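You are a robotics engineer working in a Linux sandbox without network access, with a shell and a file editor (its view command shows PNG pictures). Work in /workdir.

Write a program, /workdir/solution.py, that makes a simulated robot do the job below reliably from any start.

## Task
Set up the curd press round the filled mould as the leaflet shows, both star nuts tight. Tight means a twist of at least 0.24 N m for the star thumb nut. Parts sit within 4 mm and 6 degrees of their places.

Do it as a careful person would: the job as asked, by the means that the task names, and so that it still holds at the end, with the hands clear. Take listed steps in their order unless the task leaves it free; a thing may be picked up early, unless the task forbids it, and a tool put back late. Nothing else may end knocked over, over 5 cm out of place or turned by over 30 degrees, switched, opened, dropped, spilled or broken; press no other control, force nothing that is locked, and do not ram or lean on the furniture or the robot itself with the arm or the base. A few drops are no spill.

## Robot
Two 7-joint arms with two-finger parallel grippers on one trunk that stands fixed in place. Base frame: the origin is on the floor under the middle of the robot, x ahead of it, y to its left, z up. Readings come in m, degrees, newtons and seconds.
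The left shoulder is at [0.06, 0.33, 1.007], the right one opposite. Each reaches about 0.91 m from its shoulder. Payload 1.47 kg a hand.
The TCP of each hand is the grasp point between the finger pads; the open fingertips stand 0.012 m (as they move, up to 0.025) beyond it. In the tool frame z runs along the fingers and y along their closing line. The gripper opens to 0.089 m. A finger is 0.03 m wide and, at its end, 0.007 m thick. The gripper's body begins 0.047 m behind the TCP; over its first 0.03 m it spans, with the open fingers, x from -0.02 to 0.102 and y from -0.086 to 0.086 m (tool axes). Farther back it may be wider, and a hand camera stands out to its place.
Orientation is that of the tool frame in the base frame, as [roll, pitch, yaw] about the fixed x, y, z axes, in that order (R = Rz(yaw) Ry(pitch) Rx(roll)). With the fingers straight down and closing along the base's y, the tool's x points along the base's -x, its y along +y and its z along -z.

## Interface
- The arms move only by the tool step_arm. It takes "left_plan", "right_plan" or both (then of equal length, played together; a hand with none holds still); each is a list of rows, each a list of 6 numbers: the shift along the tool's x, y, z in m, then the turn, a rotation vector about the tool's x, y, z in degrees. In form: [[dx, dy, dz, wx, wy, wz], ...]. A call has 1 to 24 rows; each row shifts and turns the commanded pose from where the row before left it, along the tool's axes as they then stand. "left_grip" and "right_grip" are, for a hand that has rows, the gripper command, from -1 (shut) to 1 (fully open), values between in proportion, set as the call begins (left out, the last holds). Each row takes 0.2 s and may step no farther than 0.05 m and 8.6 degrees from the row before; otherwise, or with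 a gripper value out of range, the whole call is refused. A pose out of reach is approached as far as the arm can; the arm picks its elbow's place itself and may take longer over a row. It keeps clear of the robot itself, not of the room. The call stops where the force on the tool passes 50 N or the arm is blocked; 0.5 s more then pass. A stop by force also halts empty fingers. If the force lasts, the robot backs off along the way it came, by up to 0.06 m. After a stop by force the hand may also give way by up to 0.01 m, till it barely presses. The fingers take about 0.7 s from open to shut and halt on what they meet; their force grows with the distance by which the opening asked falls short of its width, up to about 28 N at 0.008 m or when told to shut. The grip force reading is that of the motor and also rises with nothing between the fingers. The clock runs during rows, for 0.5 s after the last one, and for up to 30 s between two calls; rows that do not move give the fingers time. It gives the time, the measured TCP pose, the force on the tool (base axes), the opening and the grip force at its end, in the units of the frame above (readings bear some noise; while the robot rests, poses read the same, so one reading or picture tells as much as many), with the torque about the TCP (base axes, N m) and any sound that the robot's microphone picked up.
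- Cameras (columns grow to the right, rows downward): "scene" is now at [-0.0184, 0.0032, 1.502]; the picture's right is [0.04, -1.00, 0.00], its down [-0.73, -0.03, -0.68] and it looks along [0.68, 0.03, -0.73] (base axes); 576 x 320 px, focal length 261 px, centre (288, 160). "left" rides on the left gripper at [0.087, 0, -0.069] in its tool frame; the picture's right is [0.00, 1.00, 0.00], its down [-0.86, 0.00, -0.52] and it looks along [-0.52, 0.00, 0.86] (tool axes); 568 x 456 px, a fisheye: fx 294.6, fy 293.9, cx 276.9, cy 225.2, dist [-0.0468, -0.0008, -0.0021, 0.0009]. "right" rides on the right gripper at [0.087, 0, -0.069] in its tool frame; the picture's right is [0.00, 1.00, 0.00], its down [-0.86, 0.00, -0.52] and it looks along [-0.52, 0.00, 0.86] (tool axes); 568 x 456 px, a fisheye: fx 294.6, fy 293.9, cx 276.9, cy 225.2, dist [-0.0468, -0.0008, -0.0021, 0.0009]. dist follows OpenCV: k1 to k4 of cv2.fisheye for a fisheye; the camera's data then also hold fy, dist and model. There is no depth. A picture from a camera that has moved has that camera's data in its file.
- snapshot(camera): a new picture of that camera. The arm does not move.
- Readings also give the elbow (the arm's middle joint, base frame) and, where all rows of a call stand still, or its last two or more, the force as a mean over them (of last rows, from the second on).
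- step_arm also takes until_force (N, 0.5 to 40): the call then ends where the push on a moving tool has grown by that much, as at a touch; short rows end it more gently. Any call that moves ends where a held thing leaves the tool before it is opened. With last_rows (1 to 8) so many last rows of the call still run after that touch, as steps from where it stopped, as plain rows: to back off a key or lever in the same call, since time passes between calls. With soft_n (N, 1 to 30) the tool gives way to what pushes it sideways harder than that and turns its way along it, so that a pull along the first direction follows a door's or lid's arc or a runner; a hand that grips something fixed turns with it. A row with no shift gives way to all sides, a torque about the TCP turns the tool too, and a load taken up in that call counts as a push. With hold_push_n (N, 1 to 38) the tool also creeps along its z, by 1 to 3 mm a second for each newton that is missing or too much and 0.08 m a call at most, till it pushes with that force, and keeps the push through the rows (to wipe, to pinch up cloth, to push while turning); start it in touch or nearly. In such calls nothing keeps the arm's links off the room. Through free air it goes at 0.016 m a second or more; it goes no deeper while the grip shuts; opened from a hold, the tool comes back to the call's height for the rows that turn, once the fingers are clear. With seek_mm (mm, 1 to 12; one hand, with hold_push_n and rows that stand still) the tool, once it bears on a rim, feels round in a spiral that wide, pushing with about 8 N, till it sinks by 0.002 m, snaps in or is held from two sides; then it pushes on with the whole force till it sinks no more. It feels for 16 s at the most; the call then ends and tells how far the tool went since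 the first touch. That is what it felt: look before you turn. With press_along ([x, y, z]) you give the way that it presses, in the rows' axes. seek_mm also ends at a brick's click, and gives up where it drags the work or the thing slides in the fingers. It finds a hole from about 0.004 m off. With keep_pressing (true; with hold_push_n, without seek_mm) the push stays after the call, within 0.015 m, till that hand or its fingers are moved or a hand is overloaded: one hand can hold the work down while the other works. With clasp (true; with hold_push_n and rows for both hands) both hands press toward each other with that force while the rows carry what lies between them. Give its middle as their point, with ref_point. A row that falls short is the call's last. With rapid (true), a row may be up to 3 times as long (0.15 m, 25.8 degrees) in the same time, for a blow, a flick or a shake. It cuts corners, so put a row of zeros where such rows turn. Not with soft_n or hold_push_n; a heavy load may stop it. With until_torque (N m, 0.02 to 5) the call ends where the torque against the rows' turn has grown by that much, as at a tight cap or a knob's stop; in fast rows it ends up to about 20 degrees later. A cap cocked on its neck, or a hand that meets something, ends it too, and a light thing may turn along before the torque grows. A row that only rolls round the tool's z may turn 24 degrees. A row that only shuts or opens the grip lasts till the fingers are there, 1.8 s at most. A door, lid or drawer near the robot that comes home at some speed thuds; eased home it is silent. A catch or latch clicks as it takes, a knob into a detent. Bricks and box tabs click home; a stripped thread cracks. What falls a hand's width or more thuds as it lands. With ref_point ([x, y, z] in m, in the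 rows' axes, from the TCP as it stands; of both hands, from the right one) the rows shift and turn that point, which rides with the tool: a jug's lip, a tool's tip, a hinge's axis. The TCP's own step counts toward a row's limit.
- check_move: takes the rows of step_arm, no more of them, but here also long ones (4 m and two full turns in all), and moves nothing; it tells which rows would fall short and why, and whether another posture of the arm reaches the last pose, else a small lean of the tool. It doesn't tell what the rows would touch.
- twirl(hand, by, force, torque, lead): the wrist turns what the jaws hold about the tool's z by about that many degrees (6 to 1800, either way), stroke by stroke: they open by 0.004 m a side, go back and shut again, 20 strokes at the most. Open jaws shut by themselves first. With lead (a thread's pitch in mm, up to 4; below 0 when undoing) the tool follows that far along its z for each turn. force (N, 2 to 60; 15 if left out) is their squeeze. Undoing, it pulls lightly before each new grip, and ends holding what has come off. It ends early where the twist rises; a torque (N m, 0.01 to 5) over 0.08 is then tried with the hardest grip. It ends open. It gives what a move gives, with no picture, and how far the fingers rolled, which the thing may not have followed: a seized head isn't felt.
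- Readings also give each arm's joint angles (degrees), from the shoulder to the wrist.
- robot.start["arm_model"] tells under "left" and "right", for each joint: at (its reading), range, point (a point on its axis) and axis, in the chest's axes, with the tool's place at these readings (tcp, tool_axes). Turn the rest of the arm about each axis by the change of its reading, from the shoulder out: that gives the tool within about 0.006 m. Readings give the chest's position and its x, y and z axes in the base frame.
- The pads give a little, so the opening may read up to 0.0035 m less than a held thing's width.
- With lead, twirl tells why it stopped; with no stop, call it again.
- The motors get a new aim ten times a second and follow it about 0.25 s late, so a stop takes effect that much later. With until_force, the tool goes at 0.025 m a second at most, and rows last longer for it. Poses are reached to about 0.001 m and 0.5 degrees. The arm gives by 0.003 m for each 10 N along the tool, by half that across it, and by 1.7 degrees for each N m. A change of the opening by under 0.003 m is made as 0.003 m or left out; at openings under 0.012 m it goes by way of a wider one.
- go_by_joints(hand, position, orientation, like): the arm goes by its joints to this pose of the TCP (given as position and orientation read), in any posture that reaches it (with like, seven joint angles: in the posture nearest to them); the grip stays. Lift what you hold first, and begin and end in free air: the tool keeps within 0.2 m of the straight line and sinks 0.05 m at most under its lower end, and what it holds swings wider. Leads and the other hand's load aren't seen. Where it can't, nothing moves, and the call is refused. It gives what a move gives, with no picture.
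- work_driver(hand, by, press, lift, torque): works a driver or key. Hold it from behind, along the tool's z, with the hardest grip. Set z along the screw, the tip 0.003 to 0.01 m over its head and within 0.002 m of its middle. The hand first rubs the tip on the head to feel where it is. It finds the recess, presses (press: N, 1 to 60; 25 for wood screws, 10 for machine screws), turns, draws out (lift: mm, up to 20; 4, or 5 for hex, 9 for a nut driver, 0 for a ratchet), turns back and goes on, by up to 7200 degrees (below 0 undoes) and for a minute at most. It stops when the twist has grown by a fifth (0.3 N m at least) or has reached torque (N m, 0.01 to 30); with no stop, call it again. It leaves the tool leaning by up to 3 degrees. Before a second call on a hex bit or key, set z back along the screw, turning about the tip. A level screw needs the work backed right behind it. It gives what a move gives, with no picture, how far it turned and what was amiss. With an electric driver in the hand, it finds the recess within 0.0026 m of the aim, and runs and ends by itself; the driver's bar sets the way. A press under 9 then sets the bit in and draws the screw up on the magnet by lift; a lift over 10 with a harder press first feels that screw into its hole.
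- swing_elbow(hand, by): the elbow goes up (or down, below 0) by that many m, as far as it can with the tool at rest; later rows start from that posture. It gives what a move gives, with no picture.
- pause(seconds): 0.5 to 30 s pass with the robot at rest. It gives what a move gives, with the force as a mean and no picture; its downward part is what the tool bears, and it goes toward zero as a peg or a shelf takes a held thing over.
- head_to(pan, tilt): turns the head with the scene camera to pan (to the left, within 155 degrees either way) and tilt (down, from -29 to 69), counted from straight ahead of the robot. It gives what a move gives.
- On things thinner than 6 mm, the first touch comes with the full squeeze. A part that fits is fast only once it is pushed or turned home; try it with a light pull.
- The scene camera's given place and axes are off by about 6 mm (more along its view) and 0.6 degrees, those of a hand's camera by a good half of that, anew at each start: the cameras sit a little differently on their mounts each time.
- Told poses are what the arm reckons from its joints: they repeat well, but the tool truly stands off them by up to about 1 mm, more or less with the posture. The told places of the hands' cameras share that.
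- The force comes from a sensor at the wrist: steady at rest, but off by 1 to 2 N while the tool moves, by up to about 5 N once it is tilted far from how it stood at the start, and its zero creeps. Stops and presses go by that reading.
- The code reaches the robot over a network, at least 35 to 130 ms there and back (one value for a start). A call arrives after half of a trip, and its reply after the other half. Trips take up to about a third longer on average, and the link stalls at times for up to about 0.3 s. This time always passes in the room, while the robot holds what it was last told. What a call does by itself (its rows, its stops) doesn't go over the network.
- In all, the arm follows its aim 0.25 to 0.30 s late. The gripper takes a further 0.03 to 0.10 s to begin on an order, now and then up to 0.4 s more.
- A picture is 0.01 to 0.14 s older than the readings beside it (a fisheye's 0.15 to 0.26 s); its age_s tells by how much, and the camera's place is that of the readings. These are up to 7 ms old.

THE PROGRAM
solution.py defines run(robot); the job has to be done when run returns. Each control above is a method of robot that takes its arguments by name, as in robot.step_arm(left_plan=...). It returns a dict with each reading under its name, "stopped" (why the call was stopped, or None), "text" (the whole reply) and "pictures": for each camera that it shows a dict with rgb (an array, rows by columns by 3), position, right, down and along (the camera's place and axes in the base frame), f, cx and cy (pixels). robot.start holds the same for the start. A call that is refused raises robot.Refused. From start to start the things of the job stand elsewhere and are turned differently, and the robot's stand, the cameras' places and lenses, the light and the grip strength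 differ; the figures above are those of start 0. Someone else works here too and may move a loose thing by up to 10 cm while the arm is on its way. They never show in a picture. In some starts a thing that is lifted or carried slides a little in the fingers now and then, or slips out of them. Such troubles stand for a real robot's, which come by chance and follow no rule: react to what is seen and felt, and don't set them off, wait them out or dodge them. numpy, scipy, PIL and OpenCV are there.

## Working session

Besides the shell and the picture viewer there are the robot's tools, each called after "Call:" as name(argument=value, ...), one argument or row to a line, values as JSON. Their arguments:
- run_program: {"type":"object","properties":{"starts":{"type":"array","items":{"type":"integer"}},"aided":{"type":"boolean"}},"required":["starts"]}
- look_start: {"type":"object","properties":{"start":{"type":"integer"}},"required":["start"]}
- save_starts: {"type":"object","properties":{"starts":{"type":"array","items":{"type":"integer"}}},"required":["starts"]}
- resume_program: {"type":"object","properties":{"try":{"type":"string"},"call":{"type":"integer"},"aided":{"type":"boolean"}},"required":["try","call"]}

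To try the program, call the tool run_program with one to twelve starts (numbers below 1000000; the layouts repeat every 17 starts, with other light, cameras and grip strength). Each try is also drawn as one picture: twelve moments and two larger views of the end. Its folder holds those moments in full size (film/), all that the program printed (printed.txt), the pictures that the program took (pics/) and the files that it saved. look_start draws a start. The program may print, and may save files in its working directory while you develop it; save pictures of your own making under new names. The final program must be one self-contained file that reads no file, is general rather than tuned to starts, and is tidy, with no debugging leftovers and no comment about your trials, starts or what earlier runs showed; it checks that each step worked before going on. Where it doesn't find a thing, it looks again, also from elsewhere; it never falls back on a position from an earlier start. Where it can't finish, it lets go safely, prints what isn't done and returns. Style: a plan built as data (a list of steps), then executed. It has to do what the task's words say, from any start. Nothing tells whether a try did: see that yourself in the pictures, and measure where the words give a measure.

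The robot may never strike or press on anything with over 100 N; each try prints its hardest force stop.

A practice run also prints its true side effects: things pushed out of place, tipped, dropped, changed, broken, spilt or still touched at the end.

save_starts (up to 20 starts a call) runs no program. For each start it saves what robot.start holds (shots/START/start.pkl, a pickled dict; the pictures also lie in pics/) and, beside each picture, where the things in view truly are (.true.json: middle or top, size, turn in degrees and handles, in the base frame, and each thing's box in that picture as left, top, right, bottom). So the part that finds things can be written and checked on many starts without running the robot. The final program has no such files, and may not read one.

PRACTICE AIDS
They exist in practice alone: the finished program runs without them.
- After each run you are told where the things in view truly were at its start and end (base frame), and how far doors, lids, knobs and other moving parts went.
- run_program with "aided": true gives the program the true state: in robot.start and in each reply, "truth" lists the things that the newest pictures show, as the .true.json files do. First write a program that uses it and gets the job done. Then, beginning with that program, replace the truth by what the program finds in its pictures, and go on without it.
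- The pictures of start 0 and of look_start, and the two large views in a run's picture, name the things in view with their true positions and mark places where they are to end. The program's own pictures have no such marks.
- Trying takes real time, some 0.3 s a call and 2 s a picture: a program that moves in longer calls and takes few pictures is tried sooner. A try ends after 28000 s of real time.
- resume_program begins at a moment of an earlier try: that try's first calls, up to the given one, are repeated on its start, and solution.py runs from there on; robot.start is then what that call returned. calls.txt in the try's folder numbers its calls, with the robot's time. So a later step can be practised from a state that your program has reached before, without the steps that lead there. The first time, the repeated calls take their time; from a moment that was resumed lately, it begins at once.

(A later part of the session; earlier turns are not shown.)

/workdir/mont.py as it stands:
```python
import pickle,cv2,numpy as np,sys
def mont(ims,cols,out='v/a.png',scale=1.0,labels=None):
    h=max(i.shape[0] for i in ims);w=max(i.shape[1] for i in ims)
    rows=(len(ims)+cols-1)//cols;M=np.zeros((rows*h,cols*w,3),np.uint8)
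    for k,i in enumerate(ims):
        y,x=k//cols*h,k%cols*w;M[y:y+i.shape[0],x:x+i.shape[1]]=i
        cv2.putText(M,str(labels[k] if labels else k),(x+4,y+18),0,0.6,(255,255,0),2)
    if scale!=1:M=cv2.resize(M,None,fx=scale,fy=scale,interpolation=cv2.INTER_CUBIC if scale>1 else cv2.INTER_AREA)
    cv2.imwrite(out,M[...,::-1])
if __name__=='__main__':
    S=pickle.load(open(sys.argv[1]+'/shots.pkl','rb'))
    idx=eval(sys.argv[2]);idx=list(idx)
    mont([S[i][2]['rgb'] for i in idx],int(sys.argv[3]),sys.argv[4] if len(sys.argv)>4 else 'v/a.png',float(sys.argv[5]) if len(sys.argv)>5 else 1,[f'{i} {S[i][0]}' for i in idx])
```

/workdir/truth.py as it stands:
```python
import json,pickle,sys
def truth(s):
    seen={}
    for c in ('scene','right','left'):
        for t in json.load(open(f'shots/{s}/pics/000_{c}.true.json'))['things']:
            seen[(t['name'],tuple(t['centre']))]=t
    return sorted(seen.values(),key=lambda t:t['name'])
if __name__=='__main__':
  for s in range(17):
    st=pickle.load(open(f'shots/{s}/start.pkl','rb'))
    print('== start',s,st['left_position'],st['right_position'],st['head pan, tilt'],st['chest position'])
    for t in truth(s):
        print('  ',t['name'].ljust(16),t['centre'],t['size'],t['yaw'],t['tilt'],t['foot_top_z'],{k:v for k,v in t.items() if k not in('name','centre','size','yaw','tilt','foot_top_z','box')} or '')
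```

```bash
cd /workdir && cat src/g_job.py
```

```text
# ---------------------------------------------------------------- the job

LANDMARKS = ("board", "base", "bar", "mould", "tray", "follower")
SMALL_PARTS = ("stand", "block", "nut", "nut", "collar", "collar")
SURVEY_STATIONS = ((0.58, 0.46, 1.05, 20), (0.6, 0.29, 1.03, 20), (0.58, 0.12, 1.06, 20), (0.66, 0.13, 1.02, 15))
ATTEMPTS = 7
PITCH, TIGHT = 0.00125, 0.35
STROKE_ROW, ROWS_PER_LOBE = 360 / 42, 6
TURNING = Hold(0.036, 0.011, (-0.003,), 0, tilts=range(0, 51, 10))


@dataclass(frozen=True)
class Seat:
    """A part's place: how far along the rods' line and how high over the base's underside, how deep the
    part enters it, by how much its height may be off when it is home, and how often to try without feeling round."""
    kind: str
    offset: float
    height: float
    entry: float
    slack: float = 0.004
    plain_tries: int = 0

    @property
    def hover(self):
        return max(self.entry + 0.012, 0.03)


class Job:
    def __init__(self, robot):
        self.scene = Scene()
        self.hands = [Hand(robot, side, self.scene) for side in ("left", "right")]
        self.hand = self.hands[0]
        self.errors = Trouble, robot.Refused
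        self.surveys = 0

    def use(self, hand):
        """Makes a hand the working one, with the other out of its way."""
        if hand is not self.hand:
            self.hand.park()
        self.hand = hand
        return hand

    def recover(self):
        """Leaves the working hand empty and clear."""
        hand = self.hand
        if hand.grasp:
            with contextlib.suppress(*self.errors):
                self.put_aside()
        if hand.grasp:
            hand.sink(hand.aim[2, 3] - TABLE_TOP, 3)
            self.release(LIFT)
        elif hand.clearance(hand.aim[None], hand_balls(FULL_OPENING), self.scene.parts)[0] < 0.005:
            hand.set_fingers(hand.opening + 0.008)
            hand.rise(0.03)

    def straighten(self):
        """Brings the working arm back into its usual posture if the elbow has swung out or the wrist has folded."""
        if self.hand.awry and self.scene.parts:
            with contextlib.suppress(Trouble):
                self.hand.park()
            self.hand.unfold()

    def persist(self, action, *arguments):
        """Repeats an action, starting afresh after each trouble, till it tells that its aim is met."""
        reason = "it never came right"
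        for _ in range(ATTEMPTS):
            try:
                self.straighten()
                if action(self, *arguments):
                    return
            except self.errors as trouble:
                reason = str(trouble)
                print(f"Trying again: {reason}.")
                with contextlib.suppress(*self.errors):
                    self.recover()
        raise Trouble(reason)

    # ---- looking

    def overview(self):
        """Pictures of the whole board from above by each hand, from other places each time."""
        swerve, views = (0, 25, -25)[self.surveys % 3], {}
        self.surveys += 1
        for hand in sorted(self.hands, key=lambda hand: hand is not self.hand):
            self.use(hand).set_fingers(FULL_OPENING)
            views[hand] = []
            for x, y, z, tilt in SURVEY_STATIONS:
                hand.travel(tool_at([x + abs(swerve) / 2000, y * hand.outward - 0.03, z, swerve, tilt, 0]))
                views[hand].append(hand.look())
        return views

    def discover(self, kinds, views):
        for kind in kinds:
            part = Part(kind, None)
            finds = self.scene.find(part, views)
            if not finds:
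                raise Trouble(f"the {kind} was not found")
            part.pose = finds[0].pose
            self.scene.parts.append(part)

    def get_ready(self):
        for hand in self.hands:
            hand.unfold()
        return True

    def survey(self):
        """Calibrates the hands' cameras and finds all parts."""
        views = self.overview()
        self.scene.parts.clear()
        fingers = {hand: spot_fingers(views[hand]) for hand in self.hands}
        for kinds in (LANDMARKS, SMALL_PARTS):
            for hand in self.hands:
                hand.mount = calibrate(fingers[hand], views[hand], self.scene.parts)
            self.discover(kinds, sum(views.values(), []))
        return True

    def resurvey(self):
        """Finds the press and the loose parts again after something has moved."""
        scene, views = self.scene, sum(self.overview().values(), [])
        if not scene.track_press(views):
            base, finds = scene.press[0], scene.find(scene.press[0], views)
            if finds:
                move = min(equivalents(base.shape, finds[0].pose) @ inverse(base.pose), key=lambda move: norm(turn_of(move)))
                for part in scene.press:
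                    part.pose = move @ part.pose
        for part in sorted(scene.loose, key=lambda part: not scene.absent(part, views)):
            finds = scene.find(part, views)
            if finds and (norm(finds[0].pose[:3, 3] - part.pose[:3, 3]) > 0.012 or scene.absent(part, views)):
                part.pose = finds[0].pose

    def close_views(self, part):
        """Yields ever more close pictures of a part, all those taken so far each time."""
        views = []
        for hand in sorted(self.hands, key=lambda hand: norm(hand.shoulder - part.middle) - 0.12 * (hand is self.hand)):
            for tool in hand.viewpoints(part):
                self.use(hand)
                if hand.route(hand.aim, tool, hand_balls(FULL_OPENING), hand.obstacles):
                    if hand.opening < FULL_OPENING - 0.003 and hand.clearance(hand.aim[None], hand_balls(FULL_OPENING), hand.obstacles) < 0.005:
                        hand.travel(tool)
                    hand.set_fingers(FULL_OPENING)
                    hand.travel(tool)
                    views.append(hand.look())
                    yield views
        raise Trouble(f"the {part.kind} can't be seen closely")

    def examine(self, part):
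        """Finds out exactly how a part and its neighbours lie."""
        scene = self.scene
        for _ in range(4):
            expected = part.middle
            for views in itertools.islice(self.close_views(part), 2, 5):
                finds = scene.find(part, views, thorough=True)
                rivals = [find for find in finds if angle_between(find.pose[:3, 2], finds[0].pose[:3, 2]) > 25]
                if not rivals or part.shape.reversible or rivals[0].evidence < 0.9 * finds[0].evidence:
                    break
            if finds:
                part.pose = finds[0].pose
            near = [other for other in scene.loose if other is not part and norm(other.middle - expected) < 0.2]
            if not finds or any(scene.absent(other, views) for other in near):
                self.resurvey()
            elif norm(part.middle - expected) < 0.03:
                for other in near:
                    if norm(other.middle - part.middle) < other.shape.bound + part.shape.bound + 0.04:
                        scene.refine(other, views, scene.parts, 0.003)
                return views
        raise Trouble(f"the {part.kind} was not found again")

    def follow_held(self, view):
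        """Fits the held part's pose in the fingers to a picture."""
        grasp = self.hand.grasp
        fit_held(grasp.part, view, self.hand.obstacles)
        grasp.tool = inverse(grasp.part.pose) @ view.tool

    # ---- taking and putting

    def take(self, transfer):
        hand, grasp, part = self.use(transfer.arm), transfer.grasp, transfer.grasp.part
        hand.set_fingers(grasp.opening)
        hand.travel(shifted(transfer.take, UP * LIFT))
        hand.settle(shifted(transfer.take, UP * LIFT))
        view, seen = hand.look(), copy.copy(part)
        sweep(seen, [view], hand.scene.besides(part), 0.002)
        if likeness(seen, [view], hand.scene.besides(part))[0] < LEAST_LIKENESS:
            raise Trouble(f"the {part.kind} is no longer where it was")
        hand.sink(LIFT, 4)
        if hand.tool[2, 3] - transfer.take[2, 3] > 0.003:
            raise Trouble(f"the fingers met something on their way to the {part.kind}")
        hand.set_fingers(0)
        if abs(hand.opening - grasp.width) > min(0.005, 0.6 * grasp.width):
            hand.set_fingers(grasp.opening)
            raise Trouble(f"the fingers did not get a good hold of the {part.kind}")
        hand.grasp = grasp
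        hand.rise(LIFT)
        self.follow_held(hand.look())

    def approach(self, goal, hover, like):
        """The tool's pose over a goal for the held part, turned as near to a given pose as can be."""
        hand, grasp = self.hand, self.hand.grasp
        leaves = shifted(equivalents(grasp.part.shape, goal) @ grasp.tool, UP * grasp.fall)
        costs = hand.descent_costs(shifted(leaves, UP * 0.003), hover - grasp.fall - 0.003, grasp, hand.obstacles, -0.003)
        costs += norm(turn_of(leaves @ inverse(like)), axis=1) / 10
        if np.isinf(costs.min()):
            raise Trouble(f"the {grasp.part.kind} can't be put in its place as it is held")
        return shifted(leaves[costs.argmin()], UP * (hover - grasp.fall))

    def release(self, height):
        hand, grasp = self.hand, self.hand.grasp
        hand.grasp = None
        grasp.part.pose = shifted(grasp.part.pose, -UP * grasp.fall)
        hand.set_fingers(grasp.opening)
        hand.rise(height - grasp.fall)

    def place_of(self, seat):
        """The pose of a part in its seat: on the middle of what carries it, leaning to the press's own middle."""
        place, carrier = self.scene.press[0].pose @ pose((seat.offset, 0, seat.height)), self.scene.press[-1]
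        if seat.kind not in ROCKING:
            astray = (carrier.pose - place)[:3, 3] * [1, 1, 0]
            place = shifted(place, astray * max(0, 1 - 0.0007 / (norm(astray) + 1e-9)))
        return place

    def line_up(self, seat):
        """Holds the part exactly over its seat, going by pictures that show both."""
        hand = self.hand
        for _ in range(3):
            view = hand.look()
            self.follow_held(view)
            if not self.scene.track_press([view], (0.004, 0.004, 0.0005, 0, 0, 2)):
                raise Trouble("the press is no longer where it was")
            place = self.place_of(seat)
            miss = norm((hand.grasp.part.middle - place[:3, 3])[:2])
            hand.settle(self.approach(place, seat.hover, hand.tool))
            if miss < 0.002:
                break

    def insert(self, seat, like):
        hand, grasp = self.hand, self.hand.grasp
        hand.travel(self.approach(self.place_of(seat), seat.hover, like))

        def excess():
            return grasp.part.middle[2] - grasp.part.shape.height / 2 - grasp.fall - self.place_of(seat)[2, 3]

        for attempt in range(3):
            self.line_up(seat)
            for push in range(2):
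                if excess() > seat.slack:
                    hand.sink(excess() + 0.003 * (not grasp.fall), 3)
            if excess() > seat.slack and attempt >= seat.plain_tries:
                hand.seek()
            if excess() < seat.slack:
                return self.release(seat.hover)
            hand.rise(seat.hover - grasp.fall - excess())
        raise Trouble(f"the {seat.kind} would not go home")

    def free_spots(self, part):
        """Upright poses on the board with room around them, the handiest first."""
        board, others = self.scene.parts[0], self.scene.besides(part, self.scene.parts[0])
        places = carry(board.pose, lattice(np.arange(-0.14, 0.141, 0.02), np.arange(-0.36, 0.361, 0.03), 0.011).reshape(-1, 3))
        yaws = (0, 45, 90, 135) if part.shape.period == 180 else (0,)
        places, yaws = np.repeat(places, len(yaws), 0), np.tile(yaws, len(places))
        spots = upright(places, yaws)
        points = carry(spots, part.shape.rims[::2])
        room = np.min([other.distance(points).min(1) for other in others], 0)
        flat = (np.abs(self.scene.level(points) - BOARD_TOP) < 0.003).all(1)
        worth = np.where(flat & (room > 0.008), np.minimum(room, 0.04) - 0.1 * norm(places - part.middle, axis=1) - 0.1 * places[:, 0], -np.inf)
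        while np.isfinite(worth.max()):
            yield spots[worth.argmax()]
            worth[(norm(places - places[worth.argmax()], axis=1) < 0.07) & (yaws == yaws[worth.argmax()])] = -np.inf

    def set_down(self, spot, like):
        hand = self.hand
        hand.travel(self.approach(spot, LIFT, like))
        hand.sink(LIFT - hand.grasp.fall + 0.003, 3)
        self.release(LIFT)

    def put_aside(self):
        hand, grasp = self.hand, self.hand.grasp
        for spot in self.free_spots(grasp.part):
            leaves = shifted(equivalents(grasp.part.shape, spot) @ grasp.tool, UP * grasp.fall)
            if np.isfinite(hand.descent_costs(leaves, LIFT - grasp.fall, grasp, hand.obstacles)).any():
                return self.set_down(spot, hand.tool)
        raise Trouble(f"there is no room to put the {grasp.part.kind} down")

    def make_way(self, part, seat):
        """Moves the part itself, or a neighbour that bars the fingers, to a spot from where the job can go on."""
        scene, place = self.scene, self.place_of(seat)
        neighbours = sorted(scene.loose, key=lambda other: norm(other.middle - part.middle))[1:3]
        blockers = [other for other in neighbours if plan_transfer(self.hands, part, place, seat.hover, scene.besides(part, other))]
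        for mover in [part, *blockers]:
            for spot in itertools.islice(self.free_spots(mover), 20):
                moved = Part(mover.kind, spot)
                then = [moved, *scene.besides(mover)]
                taken = moved if mover is part else part
                if plan_transfer(self.hands, taken, place, seat.hover, [other for other in then if other is not taken]):
                    if mover is not part:
                        self.examine(mover)
                    transfer = plan_transfer(self.hands, mover, spot, LIFT, scene.besides(mover))
                    if transfer:
                        self.take(transfer)
                        return self.set_down(spot, transfer.leave)
        raise Trouble(f"the {part.kind} can't be taken as it lies")

    def review(self, part):
        """Looks at a part on the press from two sides, and brings it and the press up to date."""
        scene = self.scene
        views = next(itertools.islice(self.close_views(part), 1, None))
        if not scene.track_press(views):
            self.resurvey()
            raise Trouble("the press is no longer where it was")
        for other in scene.press:
            if other.kind == "bar":
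                fit([other], views, scene.parts, (0.001, 0.001, 0.001, 3, 3, 0.5), (8, 6, 4, 3, 2))
        sweep(part, views, scene.parts, 0.005, spins(part))
        fit([part], views, scene.parts, FREE)
        if likeness(part, views, scene.parts)[0] < LEAST_LIKENESS:
            raise Trouble(f"the {part.kind} is not where it was put")
        return views

    def confirm(self, part, seat):
        """Tells whether the part is seen to be home in its seat; if so, it counts as a piece of the press."""
        scene, views = self.scene, self.review(part)
        places = equivalents(part.shape, scene.press[0].pose @ pose((seat.offset, 0, seat.height)))
        place = places[norm(turn_of(places @ inverse(part.pose)), axis=1).argmin()]
        misses = carry(part.pose, part.shape.rims) - carry(place, part.shape.rims)
        askew = part.shape.period == 180 and norm(turn_of(place @ inverse(part.pose))) > 5.5
        if askew or norm(misses.mean(0)[:2]) > 0.0036 or np.abs(misses[:, 2]).max() > seat.slack + 0.001:
            return False
        if seat.kind not in ROCKING:
            part.pose = upright([*part.middle[:2], place[2, 3]], bearing(part.pose[:3, 0]))
            fit([part], views, scene.parts, LEVEL, (3, 2, 2))
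        part.seated = True
        scene.parts.append(scene.parts.pop(scene.parts.index(part)))
        return True

    def mount(self, seat):
        """Brings a part to its seat; tells whether it is seen to be home."""
        scene, place = self.scene, self.place_of(seat)
        part = min((part for part in scene.loose if part.kind == seat.kind),
                   key=lambda part: (norm(part.middle - place[:3, 3]) > 0.05, part.tilt))
        self.examine(part)
        if norm(part.middle - place[:3, 3]) < 0.05 and self.confirm(part, seat):
            return True
        transfer = plan_transfer(self.hands, part, self.place_of(seat), seat.hover, scene.besides(part))
        if not transfer:
            return self.make_way(part, seat)
        self.take(transfer)
        self.insert(seat, transfer.leave)
        return self.confirm(part, seat)

    # ---- turning the nuts

    def plan_stroke(self, nut):
        """The hand and the tool poses, about the nut's middle, of the longest clockwise stroke that is clear."""
        options, others = [], self.scene.besides(nut)
        centre = upright(nut.middle - UP * nut.shape.height / 2)
        for hand, tilt in itertools.product(self.hands, TURNING.tilts):
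            headings = bearing(nut.middle - hand.shoulder) - STROKE_ROW * np.arange(-16, 17)
            tools = centre @ upright((0, 0, 0), headings) @ TURNING.tool((0, 0, 0), TURNING.lows[0], tilt)
            able = hand.reaches(tools, -0.003) & hand.reaches(shifted(tools, UP * 0.03), -0.001)
            able &= hand.clearance(shifted(tools, -UP * 0.006), hand_balls(TURNING.width + TURNING.play), others) > 0.001
            for lobes in range(1, 5):
                rows = lobes * ROWS_PER_LOBE
                for first in range(len(tools) - rows):
                    if able[first:first + rows + 1].all():
                        cost = 3 / lobes + (tilt / 45) ** 2 + abs(first + rows / 2 - 16) / 20 + 0.2 * (hand is not self.hand)
                        options.append((cost, hand, tools[first:first + rows + 1]))
        if not options:
            raise Trouble("a nut can't be reached to turn it")
        return min(options, key=lambda option: option[0])[1:]

    def wind(self, nut, most):
        """Turns a nut down by at most so many degrees; gives how far it turned and whether it came tight."""
        self.review(nut)
        hand, stroke = self.plan_stroke(nut)
        self.use(hand).set_fingers(TURNING.width + TURNING.play)
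        hand.travel(shifted(stroke[0], UP * 0.03))
        before, view = nut.middle, hand.look()
        sweep(nut, [view], self.scene.parts, 0.003, spins(nut))
        fit([nut], [view], self.scene.parts, (0.002, 0.002, 0, 0, 0, 5))
        stroke = shifted(stroke, nut.middle - before)
        hand.settle(shifted(stroke[0], UP * 0.03))
        hand.sink(0.03, 4)
        if hand.tool[2, 3] - stroke[0, 2, 3] > 0.005:
            raise Trouble("the fingers met something on their way to a nut")
        lead = np.outer(np.arange(len(stroke)), -UP * PITCH * STROKE_ROW / 360)
        turned, tight = 0, False
        while turned < most and not tight:
            hand.settle(stroke[0])
            hand.set_fingers(0)
            if abs(hand.opening - TURNING.width) > 0.004:
                raise Trouble("the fingers did not get a good hold of a nut")
            stop = hand.play(shifted(stroke, lead)[1:], until_torque=TIGHT)
            tight = bool(stop) and "torque" in stop
            rows = norm(turn_of(stroke @ inverse(hand.tool)), axis=1).argmin()
            turned, stroke = turned + rows * STROKE_ROW, shifted(stroke, lead[rows])
            nut.pose = shifted(nut.pose, lead[rows])
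            hand.set_fingers(TURNING.width + TURNING.play)
            if stop and not tight:
                raise Trouble(f"turning a nut was stopped: {stop}")
            if turned < most and not tight:
                hand.play(stroke[-2::-1])
        hand.rise(0.03)
        return turned, tight

    def run_down(self):
        """Turns the first nut most of the way down, so that the bar stays level when the second comes tight."""
        self.wind(self.scene.named("nut")[0], 5 * 360)
        return True

    def tighten(self):
        """Turns the nuts in turn; tells whether both were tight without the other having moved since."""
        still = 0
        for nut in self.scene.named("nut")[::-1] * 4:
            turned, tight = self.wind(nut, 8 * 360)
            still = (still + 1 if turned < 45 else 1) * tight
            if still == 2:
                return True
        return False

    def finish(self):
        for hand in self.hands:
            hand.park()
        return True


PLAN = [
    ("bring the arms into posture", Job.get_ready),
    ("find the parts", Job.survey),
    ("put the tray between the base's pins", Job.mount, Seat("tray", 0, 0.028, 0.008, plain_tries=2)),
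    ("put the draining stand in the tray", Job.mount, Seat("stand", 0, 0.032, 0.012, plain_tries=2)),
    ("put the mould in the stand", Job.mount, Seat("mould", 0, 0.0395, 0.0145, plain_tries=1)),
    ("put the follower on the curd", Job.mount, Seat("follower", 0, 0.083, 0.0215)),
    ("put the block over the follower's knob", Job.mount, Seat("block", 0, 0.093, 0.024)),
    ("put the cross bar over the rods", Job.mount, Seat("bar", 0, 0.135, 0.051, 0.005)),
    ("put a collar on the first rod", Job.mount, Seat("collar", ROD_OFFSET, 0.153, 0.033, 0.01)),
    ("put a collar on the second rod", Job.mount, Seat("collar", -ROD_OFFSET, 0.153, 0.033, 0.01)),
    ("put a star nut on the first rod", Job.mount, Seat("nut", ROD_OFFSET, 0.174, 0.0114, 0.005)),
    ("put a star nut on the second rod", Job.mount, Seat("nut", -ROD_OFFSET, 0.174, 0.0114, 0.005)),
    ("run the first nut down", Job.run_down),
    ("tighten both nuts", Job.tighten),
    ("take the hands clear", Job.finish),
]


def run(robot):
    job = Job(robot)
    for index, (_, *step) in enumerate(PLAN):
        try:
            job.persist(*step)
        except job.errors as trouble:
            print(f"Giving up: {trouble}. Not done: {'; '.join(name for name, *_ in PLAN[index:-1])}.")
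            with contextlib.suppress(*job.errors):
                job.recover()
                job.finish()
            return
    print("The press is set up and both nuts are tight.")
```

```bash
cd /workdir && cat dev.py; cat h.py; ls runs | tail -30; du -sh runs; df -h /workdir | tail -1
```

```text
import glob,pickle,time,sys
exec(''.join(open(f).read() for f in sorted(glob.glob('/workdir/src/*.py'))))
from mont import mont
from truth import truth
np.set_printoptions(precision=4,suppress=True,linewidth=170)
KIND={'press base':'base','whey tray':'tray','draining stand':'stand','cheese mould':'mould','follower disc':'follower','pressure block':'block','cross bar':'bar','brass collar':'collar','star thumb nut':'nut'}
def tool_of(rd,h): return pose(rd[h+'_position'],Rotation.from_euler('xyz',rd[h+'_orientation'],degrees=True).as_matrix())
def mkview(s,mount=None,sc=None):
    tag,h,pic,rd=s;v=View(pic,tool_of(rd,h),rd[h+'_opening'],pose() if mount is None else mount);v.h=h;v.tag=tag;v.rgb=pic['rgb'];v.balance((sc or Scene()).bare_board(),np.float32([.16,.26,5]));return v
def load(run): return pickle.load(open(f'/workdir/runs/{run}/shots.pkl','rb'))
def survey(s): return load(f'007_start{s}' if s<9 else f'008_start{s}')
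def calibrated(s,joint=True,cache={}):
    import os
    S=survey(s);f=f'/workdir/cal/{s}_{joint}.pkl'
    if os.path.exists(f): M=pickle.load(open(f,'rb'))
    else:
        M={};V=[mkview(x) for x in S];F={}
        for h in('right','left'): vs=[v for v in V if v.h==h];F[h]=spot_fingers(vs);M[h]=(calibrate(F[h],vs,[]),0)
        if joint:
            P=[p for p in true_parts(s) if p.kind=='board' or p.true['tilt']<2]
            for p in P: vs=facing(p,V);sweep(p,vs,P,0.006,spins(p.shape));fit([p],vs,P,LEVEL)
            for h in F: M[h]=(calibrate(F[h],[v for v in V if v.h==h],[p for p in P if p.kind in CAL]),0)
        os.makedirs('/workdir/cal',exist_ok=True);pickle.dump(M,open(f,'wb'))
    return [mkview(x,M[x[1]][0]) for x in S],M
CAL=('board','base','bar','mould','tray','follower')
def true_parts(s):
    out=[]
    for t in truth(s):
        if t['name'] in KIND:
            k=KIND[t['name']];p=Part(k,upright([*t['centre'][:2],0.773 if k=='bar' else 0.761],t['yaw']));p.true=t;out.append(p)
    bar=[p for p in out if p.kind=='bar'][0]
    return [Part('board',upright([bar.pose[0,3]+0.035,bar.pose[1,3]+0.208,0.75]))]+out
def draw(view,parts,others=(),scale=2,crop=None,extra=None,gamma=0.8):
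    im=cv2.resize((255*(view.rgb/255.)**gamma).astype('uint8'),None,fx=scale,fy=scale,interpolation=cv2.INTER_CUBIC)
    P=[view.project(view.outline(p,others)[0]) for p in parts]+([view.project(extra)] if extra is not None else [])
    for px in P:
        for u in px: cv2.circle(im,tuple(int(c) for c in (u+0.5)*scale-0.5+0.5),1,(255,0,255),-1)
    if crop:
        c=view.project(parts[0].middle) if crop[0] is None else np.array(crop[0]);r=crop[1]
        im=cv2.getRectSubPix(im,(int(2*r*scale),int(2*r*scale)),tuple(float(int(x)) for x in c*scale))
    return im

def classmap(v):
    pal=np.array([(170,150,110),(150,50,30),(255,230,150),(255,180,0),(0,200,0),(0,80,255),(0,0,0),(255,255,255)],float)
    m=np.dstack(list(v.colours.values()));return ((m@pal+(1-m.sum(2))[...,None]*[255,0,255])*(0.5+0.5*v.free[...,None])).clip(0,255).astype('uint8')

def resid(view,part,others):
    """mean outward residual (mm) of each ring of the part"""
    out=[]
    for n,pr in enumerate(part.shape.prisms):
        for e in pr.edges:
            if e=='S': continue
            P,T=pr.outline(pr.wall if e in 'tb' else 0,pr.top if e in 'Tt' else pr.bottom)
            P,T=carry(part.pose,P),T@part.pose[:3,:3].T;ok=view.sees(P,[part,*view.screens(part,others)])
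            if ok.sum()<4: continue
            P,T=P[ok],T[ok];px,nr,L,fl=view.trace(P,T);miss,w=view.nearest_edges(px,nr,3)
            o=np.cross(T,part.pose[:3,2]);o/=norm(o,axis=1,keepdims=True);g=np.einsum('ni,nij,nj->n',o,fl,nr)*1e-3
            out.append(f'{n}{e}:{(w*g*miss).sum()/(w*g*g).sum():+.2f}({w.mean():.1f})')
    return ' '.join(out)

def meta(run):
    M=pickle.load(open(f'/workdir/runs/{run}/meta.pkl','rb'))
    F=sorted((f for f in glob.glob(f'/workdir/runs/{run}/pics/*.png') if '/000_' not in f),key=lambda f:int(f.split('/')[-1].split('_')[0]))
    for m,f in zip(M,F[-len(M):]): m['file']=f
    return M
def mview(m,mount=None):
    f=m['file']
    pic=dict(m['pic'],rgb=cv2.imread(f)[...,::-1].copy())
    v=View(pic,m['tool'],m['opening'],m['mount'] if mount is None else mount);v.board_shade=m['shade'];v.rgb=pic['rgb'];v.h=m['side'];v.m=m;return v
def mscene(m):
    sc=Scene();sc.parts=[Part(*p) for p in m['parts']];return sc
def tmid(m,p):
    T=[t for t in m['truth'] or [] if KIND.get(t['name'])==p.kind]
    return min(T,key=lambda t:norm(t['centre']-p.middle)) if T else None
from dev import *
# chained in-hand evaluation
import collections
S=collections.defaultdict(list);verbose='-v' in sys.argv;only=[a for a in sys.argv[1:] if a in SHAPES]
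for run in [r.split('/')[-1] for a in sys.argv[1:] if a[0]=='0' for r in sorted(glob.glob(f'runs/{a}*'))]:
    g=None
    for m in meta(run):
        if m['held'] is None: g=None;continue
        sc=mscene(m);p=sc.parts[m['held']];v=mview(m)
        if only and p.kind not in only: continue
        if g is not None and m['caller']!='take': p.pose=v.tool@g
        p0=Part(p.kind,p.pose);t0=time.time();fit_held(p,v,sc.besides(p));g=inverse(v.tool)@p.pose;t=tmid(m,p)
        if not t: continue
        e=(t['centre']-p.middle)*1e3;S[p.kind].append(np.r_[e,t['tilt']-p.tilt])
        if verbose: print(run,m['n'],m['caller'][:4],p.kind,'prior',((t['centre']-p0.middle)*1e3).round(1),f't{p0.tilt:.0f}','fit',e.round(1),f"t{p.tilt:.0f}/{t['tilt']} m{match(p,[v],sc.parts)[0]:.2f}")
for k,v in S.items(): print(k,len(v),'mean',np.mean(v,0).round(1),'sd',np.std(v,0).round(1),'max',np.abs(v).max(0).round(1))
008_start12
008_start13
008_start14
008_start15
008_start16
008_start9
009_start12
010_start12
011_start12
012_start12
013_start12
014_start12
015_start12
016_start12
017_start12
018_start0
018_start12
018_start7
018_start9
019_start9
020_start2
020_start5
021_start11
021_start12
021_start16
021_start2
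021_start3
021_start4
021_start7
021_start9
1.1G	runs
/dev/vda        252G  2.5G   79G   4% /
```

```bash
cd /workdir && ./lg 021_start4 "== 10" 80; ls runs/021_start4; sed -n '585,700p' runs/021_start4/calls.txt | cut -c1-150 | head -30
```

```text
 455 761.1 == 10 put a star nut on the first rod
 456 766.1 UNFOLD left [-92.3, -33.1, 45.1, 116.2, 22.9, 88.6, -52.9]
 473 789.3 examined 3 nut [0.6533 -0.4066 0.77] t0@0 [[0.7 0.6 0.] t0] like 0.52
 473 789.3 take right [0.653 -0.406 0.791 -8.804 10. -0.] -> [0.588 0.061 0.965 37.314 10. -0.] fall 0
 483 812.9 held nut [0.6523 -0.4061 0.8123] t3@175 [[1.7 -0.9 2.7] t0] w 0.0366 d [-1.3 -0.1 2.8] [-0.1 3.2 0.4] m 0.53
 488 822.7 held nut [0.5883 0.0601 0.9727] t2@44 [[1.7 1.9 1.3] t3] w 0.0366 d [-1.1 0.5 -0.9] [0.1 -1.6 0.3] m 0.57
 492 826.4 held nut [0.5866 0.0604 0.9744] t1@13 [[2.4 2.6 1.6] t2] w 0.0366 d [-0.3 0.3 -0.2] [0.1 -0.4 0.3] m 0.52
 497 833.8 stop r [0.5877 0.0623 0.9775] F [-0.2, -0.9, 0.4] T [0.04, 0.05, 0.02] w 0.0366 force
 498 834.9 stop r [0.5876 0.0624 0.9776] F [0.3, -0.7, 0.2] T [0.04, 0.09, 0.02] w 0.0366 force
 499 840.2 stop r [0.5878 0.0617 0.9687] F [0.2, -1.1, 1.2] T [0.1, 0.05, 0.02] w 0.0366 it sank and bears again, or is held from two sides
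 499 840.2 release nut [0.5861 0.0592 0.9454] t0@54 [[2.9 3.8 30.6] t2] rel [100. 1.1 175.5]
 509 851.9 review nut [0.5862 0.0592 0.9418] t2@143 [[0.8 1.8 2.2] t0] rel [99.1 1.9 171.9]
 509 851.9 == 11 put a star nut on the second rod
 510 856.9 UNFOLD right [-139.7, 38.9, 130.6, 115.5, -28.3, 91.7, -3.3]
 527 884.6 examined 3 nut [0.5918 -0.4028 0.77] t0@0 [[1.2 0.8 0.] t0] like 0.50
 527 884.6 take right [0.587 -0.397 0.792 -53.768 40. -0.] -> [0.779 0.048 0.966 27.243 40. -0.] fall 0
 542 915.5 held nut [0.5935 -0.4017 0.8112] t0@137 [[-1.5 -1.3 3.8] t1] w 0.0359 d [-2.3 -1.7 2.9] [-0.2 0.3 0.3] m 0.73
 547 925.7 held nut [0.7851 0.0488 0.9749] t0@-81 [[0.9 1.2 3.1] t1] w 0.0359 d [-0.8 1.9 -1.1] [-0.3 0. 0.3] m 0.62
 552 930.2 held nut [0.7849 0.0521 0.9746] t0@-174 [[1.1 0.9 3.4] t1] w 0.0359 d [0.3 0. 0.] [-0.3 0.3 0.2] m 0.66
 555 936.0 stop r [0.78 0.0482 0.9764] F [3.1, -1.2, 0.2] T [0.0, -0.01, 0.03] w 0.0359 force
 556 937.8 stop r [0.7802 0.048 0.9664] F [3.9, -1.1, -0.3] T [-0.02, -0.01, 0.05] w 0.0359 force
 556 937.8 release nut [0.7856 0.0507 0.9411] t0@109 [[0.4 2.3 36.9] t1] rel [-101.4 1.3 171.1]
 566 950.4 TROUBLE the nut is not where it was put
 567 955.2 UNFOLD right [-150.3, 32.6, 136.0, 115.9, -21.9, 88.7, -9.3]
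 583 988.9 examined 3 nut [0.7871 0.0521 0.9414] t5@-177 [[-0.1 -1.1 2.6] t0] like 0.45
 591 1009.7 review nut [0.7871 0.0522 0.9422] t3@136 [[-0.1 -1.2 1.8] t0] rel [-100.8 0.4 172.3]
 591 1009.7 == 12 run the first nut down
 599 1020.0 review nut [0.5871 0.0611 0.9429] t2@140 [[-0.1 -0.1 1.1] t0] rel [100.1 -0.5 172.9]
 599 1020.0 stroke left 25 [0.587 0.061 0.955 75.832 0. -0.]
 612 1044.3 stop l [0.5869 0.0607 0.9542] F [-0.5, 1.4, -0.5] T [-0.05, 0.01, 0.02] w 0.0355 
 617 1059.0 stop l [0.5868 0.0605 0.9533] F [0.3, 0.2, -2.7] T [-0.05, -0.03, -0.04] w 0.0363 
 622 1074.7 stop l [0.5871 0.0607 0.9532] F [0.2, 0.1, -2.6] T [-0.07, -0.01, -0.01] w 0.0366 
 628 1090.7 stop l [0.5871 0.0606 0.9525] F [-0.3, 0.7, -6.4] T [-0.02, -0.02, 0.01] w 0.0366 
 633 1105.6 stop l [0.587 0.0607 0.9519] F [0.1, -0.2, -8.5] T [-0.03, -0.02, 0.03] w 0.0363 
 638 1120.5 stop l [0.5873 0.0602 0.9518] F [-0.5, 0.1, -9.0] T [-0.03, 0.08, -0.01] w 0.0359 
 646 1138.7 stop l [0.5878 0.0607 0.9519] F [1.3, 1.0, -9.2] T [-0.04, 0.1, 0.03] w 0.0355 
 652 1155.1 stop l [0.5853 0.0586 0.9495] F [-4.2, -2.5, -0.2] T [0.05, 0.23, 0.03] w 0.0359 
 657 1169.8 stop l [0.5854 0.0593 0.9485] F [-3.6, -2.4, -0.6] T [-0.04, -0.02, 0.02] w 0.0363 
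 659 1173.1 wound (np.float64(1851.4285714285718), False) nut [0.5876 0.0607 0.9364] t2@141 [[-0.6 0.3 7.6] t0]
 659 1173.1 == 13 tighten both nuts
 667 1184.6 review nut [0.7858 0.0521 0.9426] t3@55 [[0.2 -1.1 1.4] t0] rel [-98. 0.5 172.6]
 667 1184.6 stroke left 7 [0.782 0.052 0.958 4.762 30. -0.]
 676 1198.6 stop l [0.7833 0.0545 0.9587] F [0.6, -1.6, -0.5] T [-0.07, -0.04, -0.05] w 0.0359 
 684 1208.3 stop l [0.7828 0.0552 0.9569] F [-0.1, 0.2, -4.0] T [-0.05, -0.01, -0.03] w 0.0359 
 691 1217.2 stop l [0.7831 0.0546 0.9579] F [1.5, -1.2, -2.0] T [-0.03, -0.02, -0.05] w 0.0366 
 699 1226.7 stop l [0.7836 0.0559 0.9574] F [3.8, -0.7, -2.5] T [-0.1, -0.04, -0.03] w 0.0363 
 707 1237.0 stop l [0.7833 0.0562 0.9573] F [3.6, 0.9, -4.5] T [-0.09, -0.05, -0.01] w 0.0355 
 712 1244.2 stop l [0.7835 0.0564 0.9568] F [6.4, -1.3, -4.0] T [-0.11, 0.02, 0.01] w 0.0363 
 718 1253.0 stop l [0.7836 0.0554 0.9565] F [1.2, 4.7, -0.6] T [0.07, -0.03, 0.0] w 0.0366 
 724 1263.0 stop l [0.7838 0.0545 0.9564] F [3.5, 3.1, -0.6] T [-0.04, 0.02, 0.0] w 0.0366 
 729 1270.7 stop l [0.7835 0.0551 0.956] F [3.8, 2.2, -0.7] T [-0.08, -0.03, -0.01] w 0.0359 
 737 1279.2 REFUSED step_arm row 1 steps farther than a row can; nothing moved
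 737 1279.2 TROUBLE row 1 steps farther than a row can; nothing moved
 745 1288.4 review nut [0.786 0.0523 0.9411] t3@52 [[-0. -0.3 0.9] t0] rel [-98. 0.6 171.1]
 745 1288.4 stroke left 7 [0.782 0.052 0.957 4.785 30. -0.]
 753 1301.7 stop l [0.7837 0.0547 0.9571] F [3.4, -0.5, -0.6] T [-0.05, 0.04, -0.01] w 0.0363 
 761 1311.3 stop l [0.7837 0.0545 0.9559] F [3.9, -2.0, -0.6] T [-0.07, -0.02, 0.0] w 0.0366 
 766 1318.7 stop l [0.7837 0.055 0.9549] F [4.2, -1.1, -2.6] T [0.09, -0.06, -0.01] w 0.0363 
 774 1327.3 REFUSED step_arm row 1 steps farther than a row can; nothing moved
 774 1327.3 TROUBLE row 1 steps farther than a row can; nothing moved
 782 1336.3 review nut [0.7861 0.0527 0.9407] t2@30 [[-0.1 -0.7 1.3] t0] rel [-98. 0.4 170.7]
 782 1336.3 stroke left 7 [0.783 0.052 0.956 4.812 30. -0.]
 795 1351.6 REFUSED step_arm row 1 steps farther than a row can; nothing moved
 795 1351.6 TROUBLE row 1 steps farther than a row can; nothing moved
 803 1361.3 review nut [0.7859 0.0528 0.9399] t1@47 [[0.1 -0.8 2.1] t0] rel [-98.3 -0.3 170.]
 803 1361.3 stroke left 7 [0.782 0.052 0.955 4.813 30. -0.]
 816 1380.9 stop l [0.783 0.0564 0.9549] F [7.0, -1.1, -0.5] T [-0.07, -0.14, -0.01] w 0.0355 
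 821 1388.3 stop l [0.7833 0.0562 0.9547] F [7.7, 0.0, -3.4] T [-0.06, -0.17, 0.0] w 0.0363 
 829 1397.4 REFUSED step_arm row 1 steps farther than a row can; nothing moved
 829 1397.4 TROUBLE row 1 steps farther than a row can; nothing moved
 837 1406.7 review nut [0.7852 0.0545 0.9407] t3@32 [[-0.2 -0.5 0.3] t0] rel [-97.8 0.3 170.7]
 837 1406.7 stroke left 7 [0.782 0.054 0.956 4.911 30. -0.]
 847 1419.8 REFUSED step_arm row 1 steps farther than a row can; nothing moved
 847 1419.8 TROUBLE row 1 steps farther than a row can; nothing moved
 849 1422.7 TROUBLE the left hand was stopped: the arm fell short
 857 1430.6 review nut [0.7852 0.0548 0.9392] t1@26 [[-0.2 -0.8 1.8] t0] rel [-98.4 -0.4 169.2]
 857 1430.6 stroke left 7 [0.782 0.055 0.955 4.935 30. -0.]
 869 1448.3 stop l [0.7827 0.0573 0.9543] F [1.1, -0.6, -0.4] T [0.0, 0.03, -0.01] w 0.0366 
 874 1455.8 stop l [0.7824 0.0576 0.9528] F [-0.4, -0.1, -3.3] T [0.16, -0.01, -0.04] w 0.0363 
 880 1464.9 stop l [0.7828 0.0583 0.9532] F [2.5, -1.2, -2.9] T [0.09, -0.08, 0.0] w 0.0355 
calls.pkl
calls.txt
film
film.png
log.txt
meta.pkl
pics
printed.txt
solution.py
states.pkl
585 1003.7 s step_arm
586 1004.8 s pause
587 1005.0 s snapshot
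588 1006.0 s step_arm
589 1008.6 s step_arm
590 1009.7 s pause
591 1009.9 s snapshot
592 1011.6 s step_arm
593 1014.4 s step_arm
594 1015.5 s pause
595 1015.7 s snapshot
596 1016.6 s step_arm
597 1018.9 s step_arm
598 1020.0 s pause
599 1020.2 s snapshot
600 1023.2 s step_arm
601 1025.1 s step_arm
602 1028.6 s step_arm
603 1029.7 s pause
604 1029.8 s snapshot
605 1030.8 s step_arm
606 1031.7 s step_arm
607 1032.5 s step_arm
608 1033.4 s step_arm
609 1036.7 s step_arm
610 1037.5 s step_arm
611 1038.8 s step_arm
612 1044.3 s step_arm
613 1045.3 s step_arm
614 1050.8 s step_arm
```

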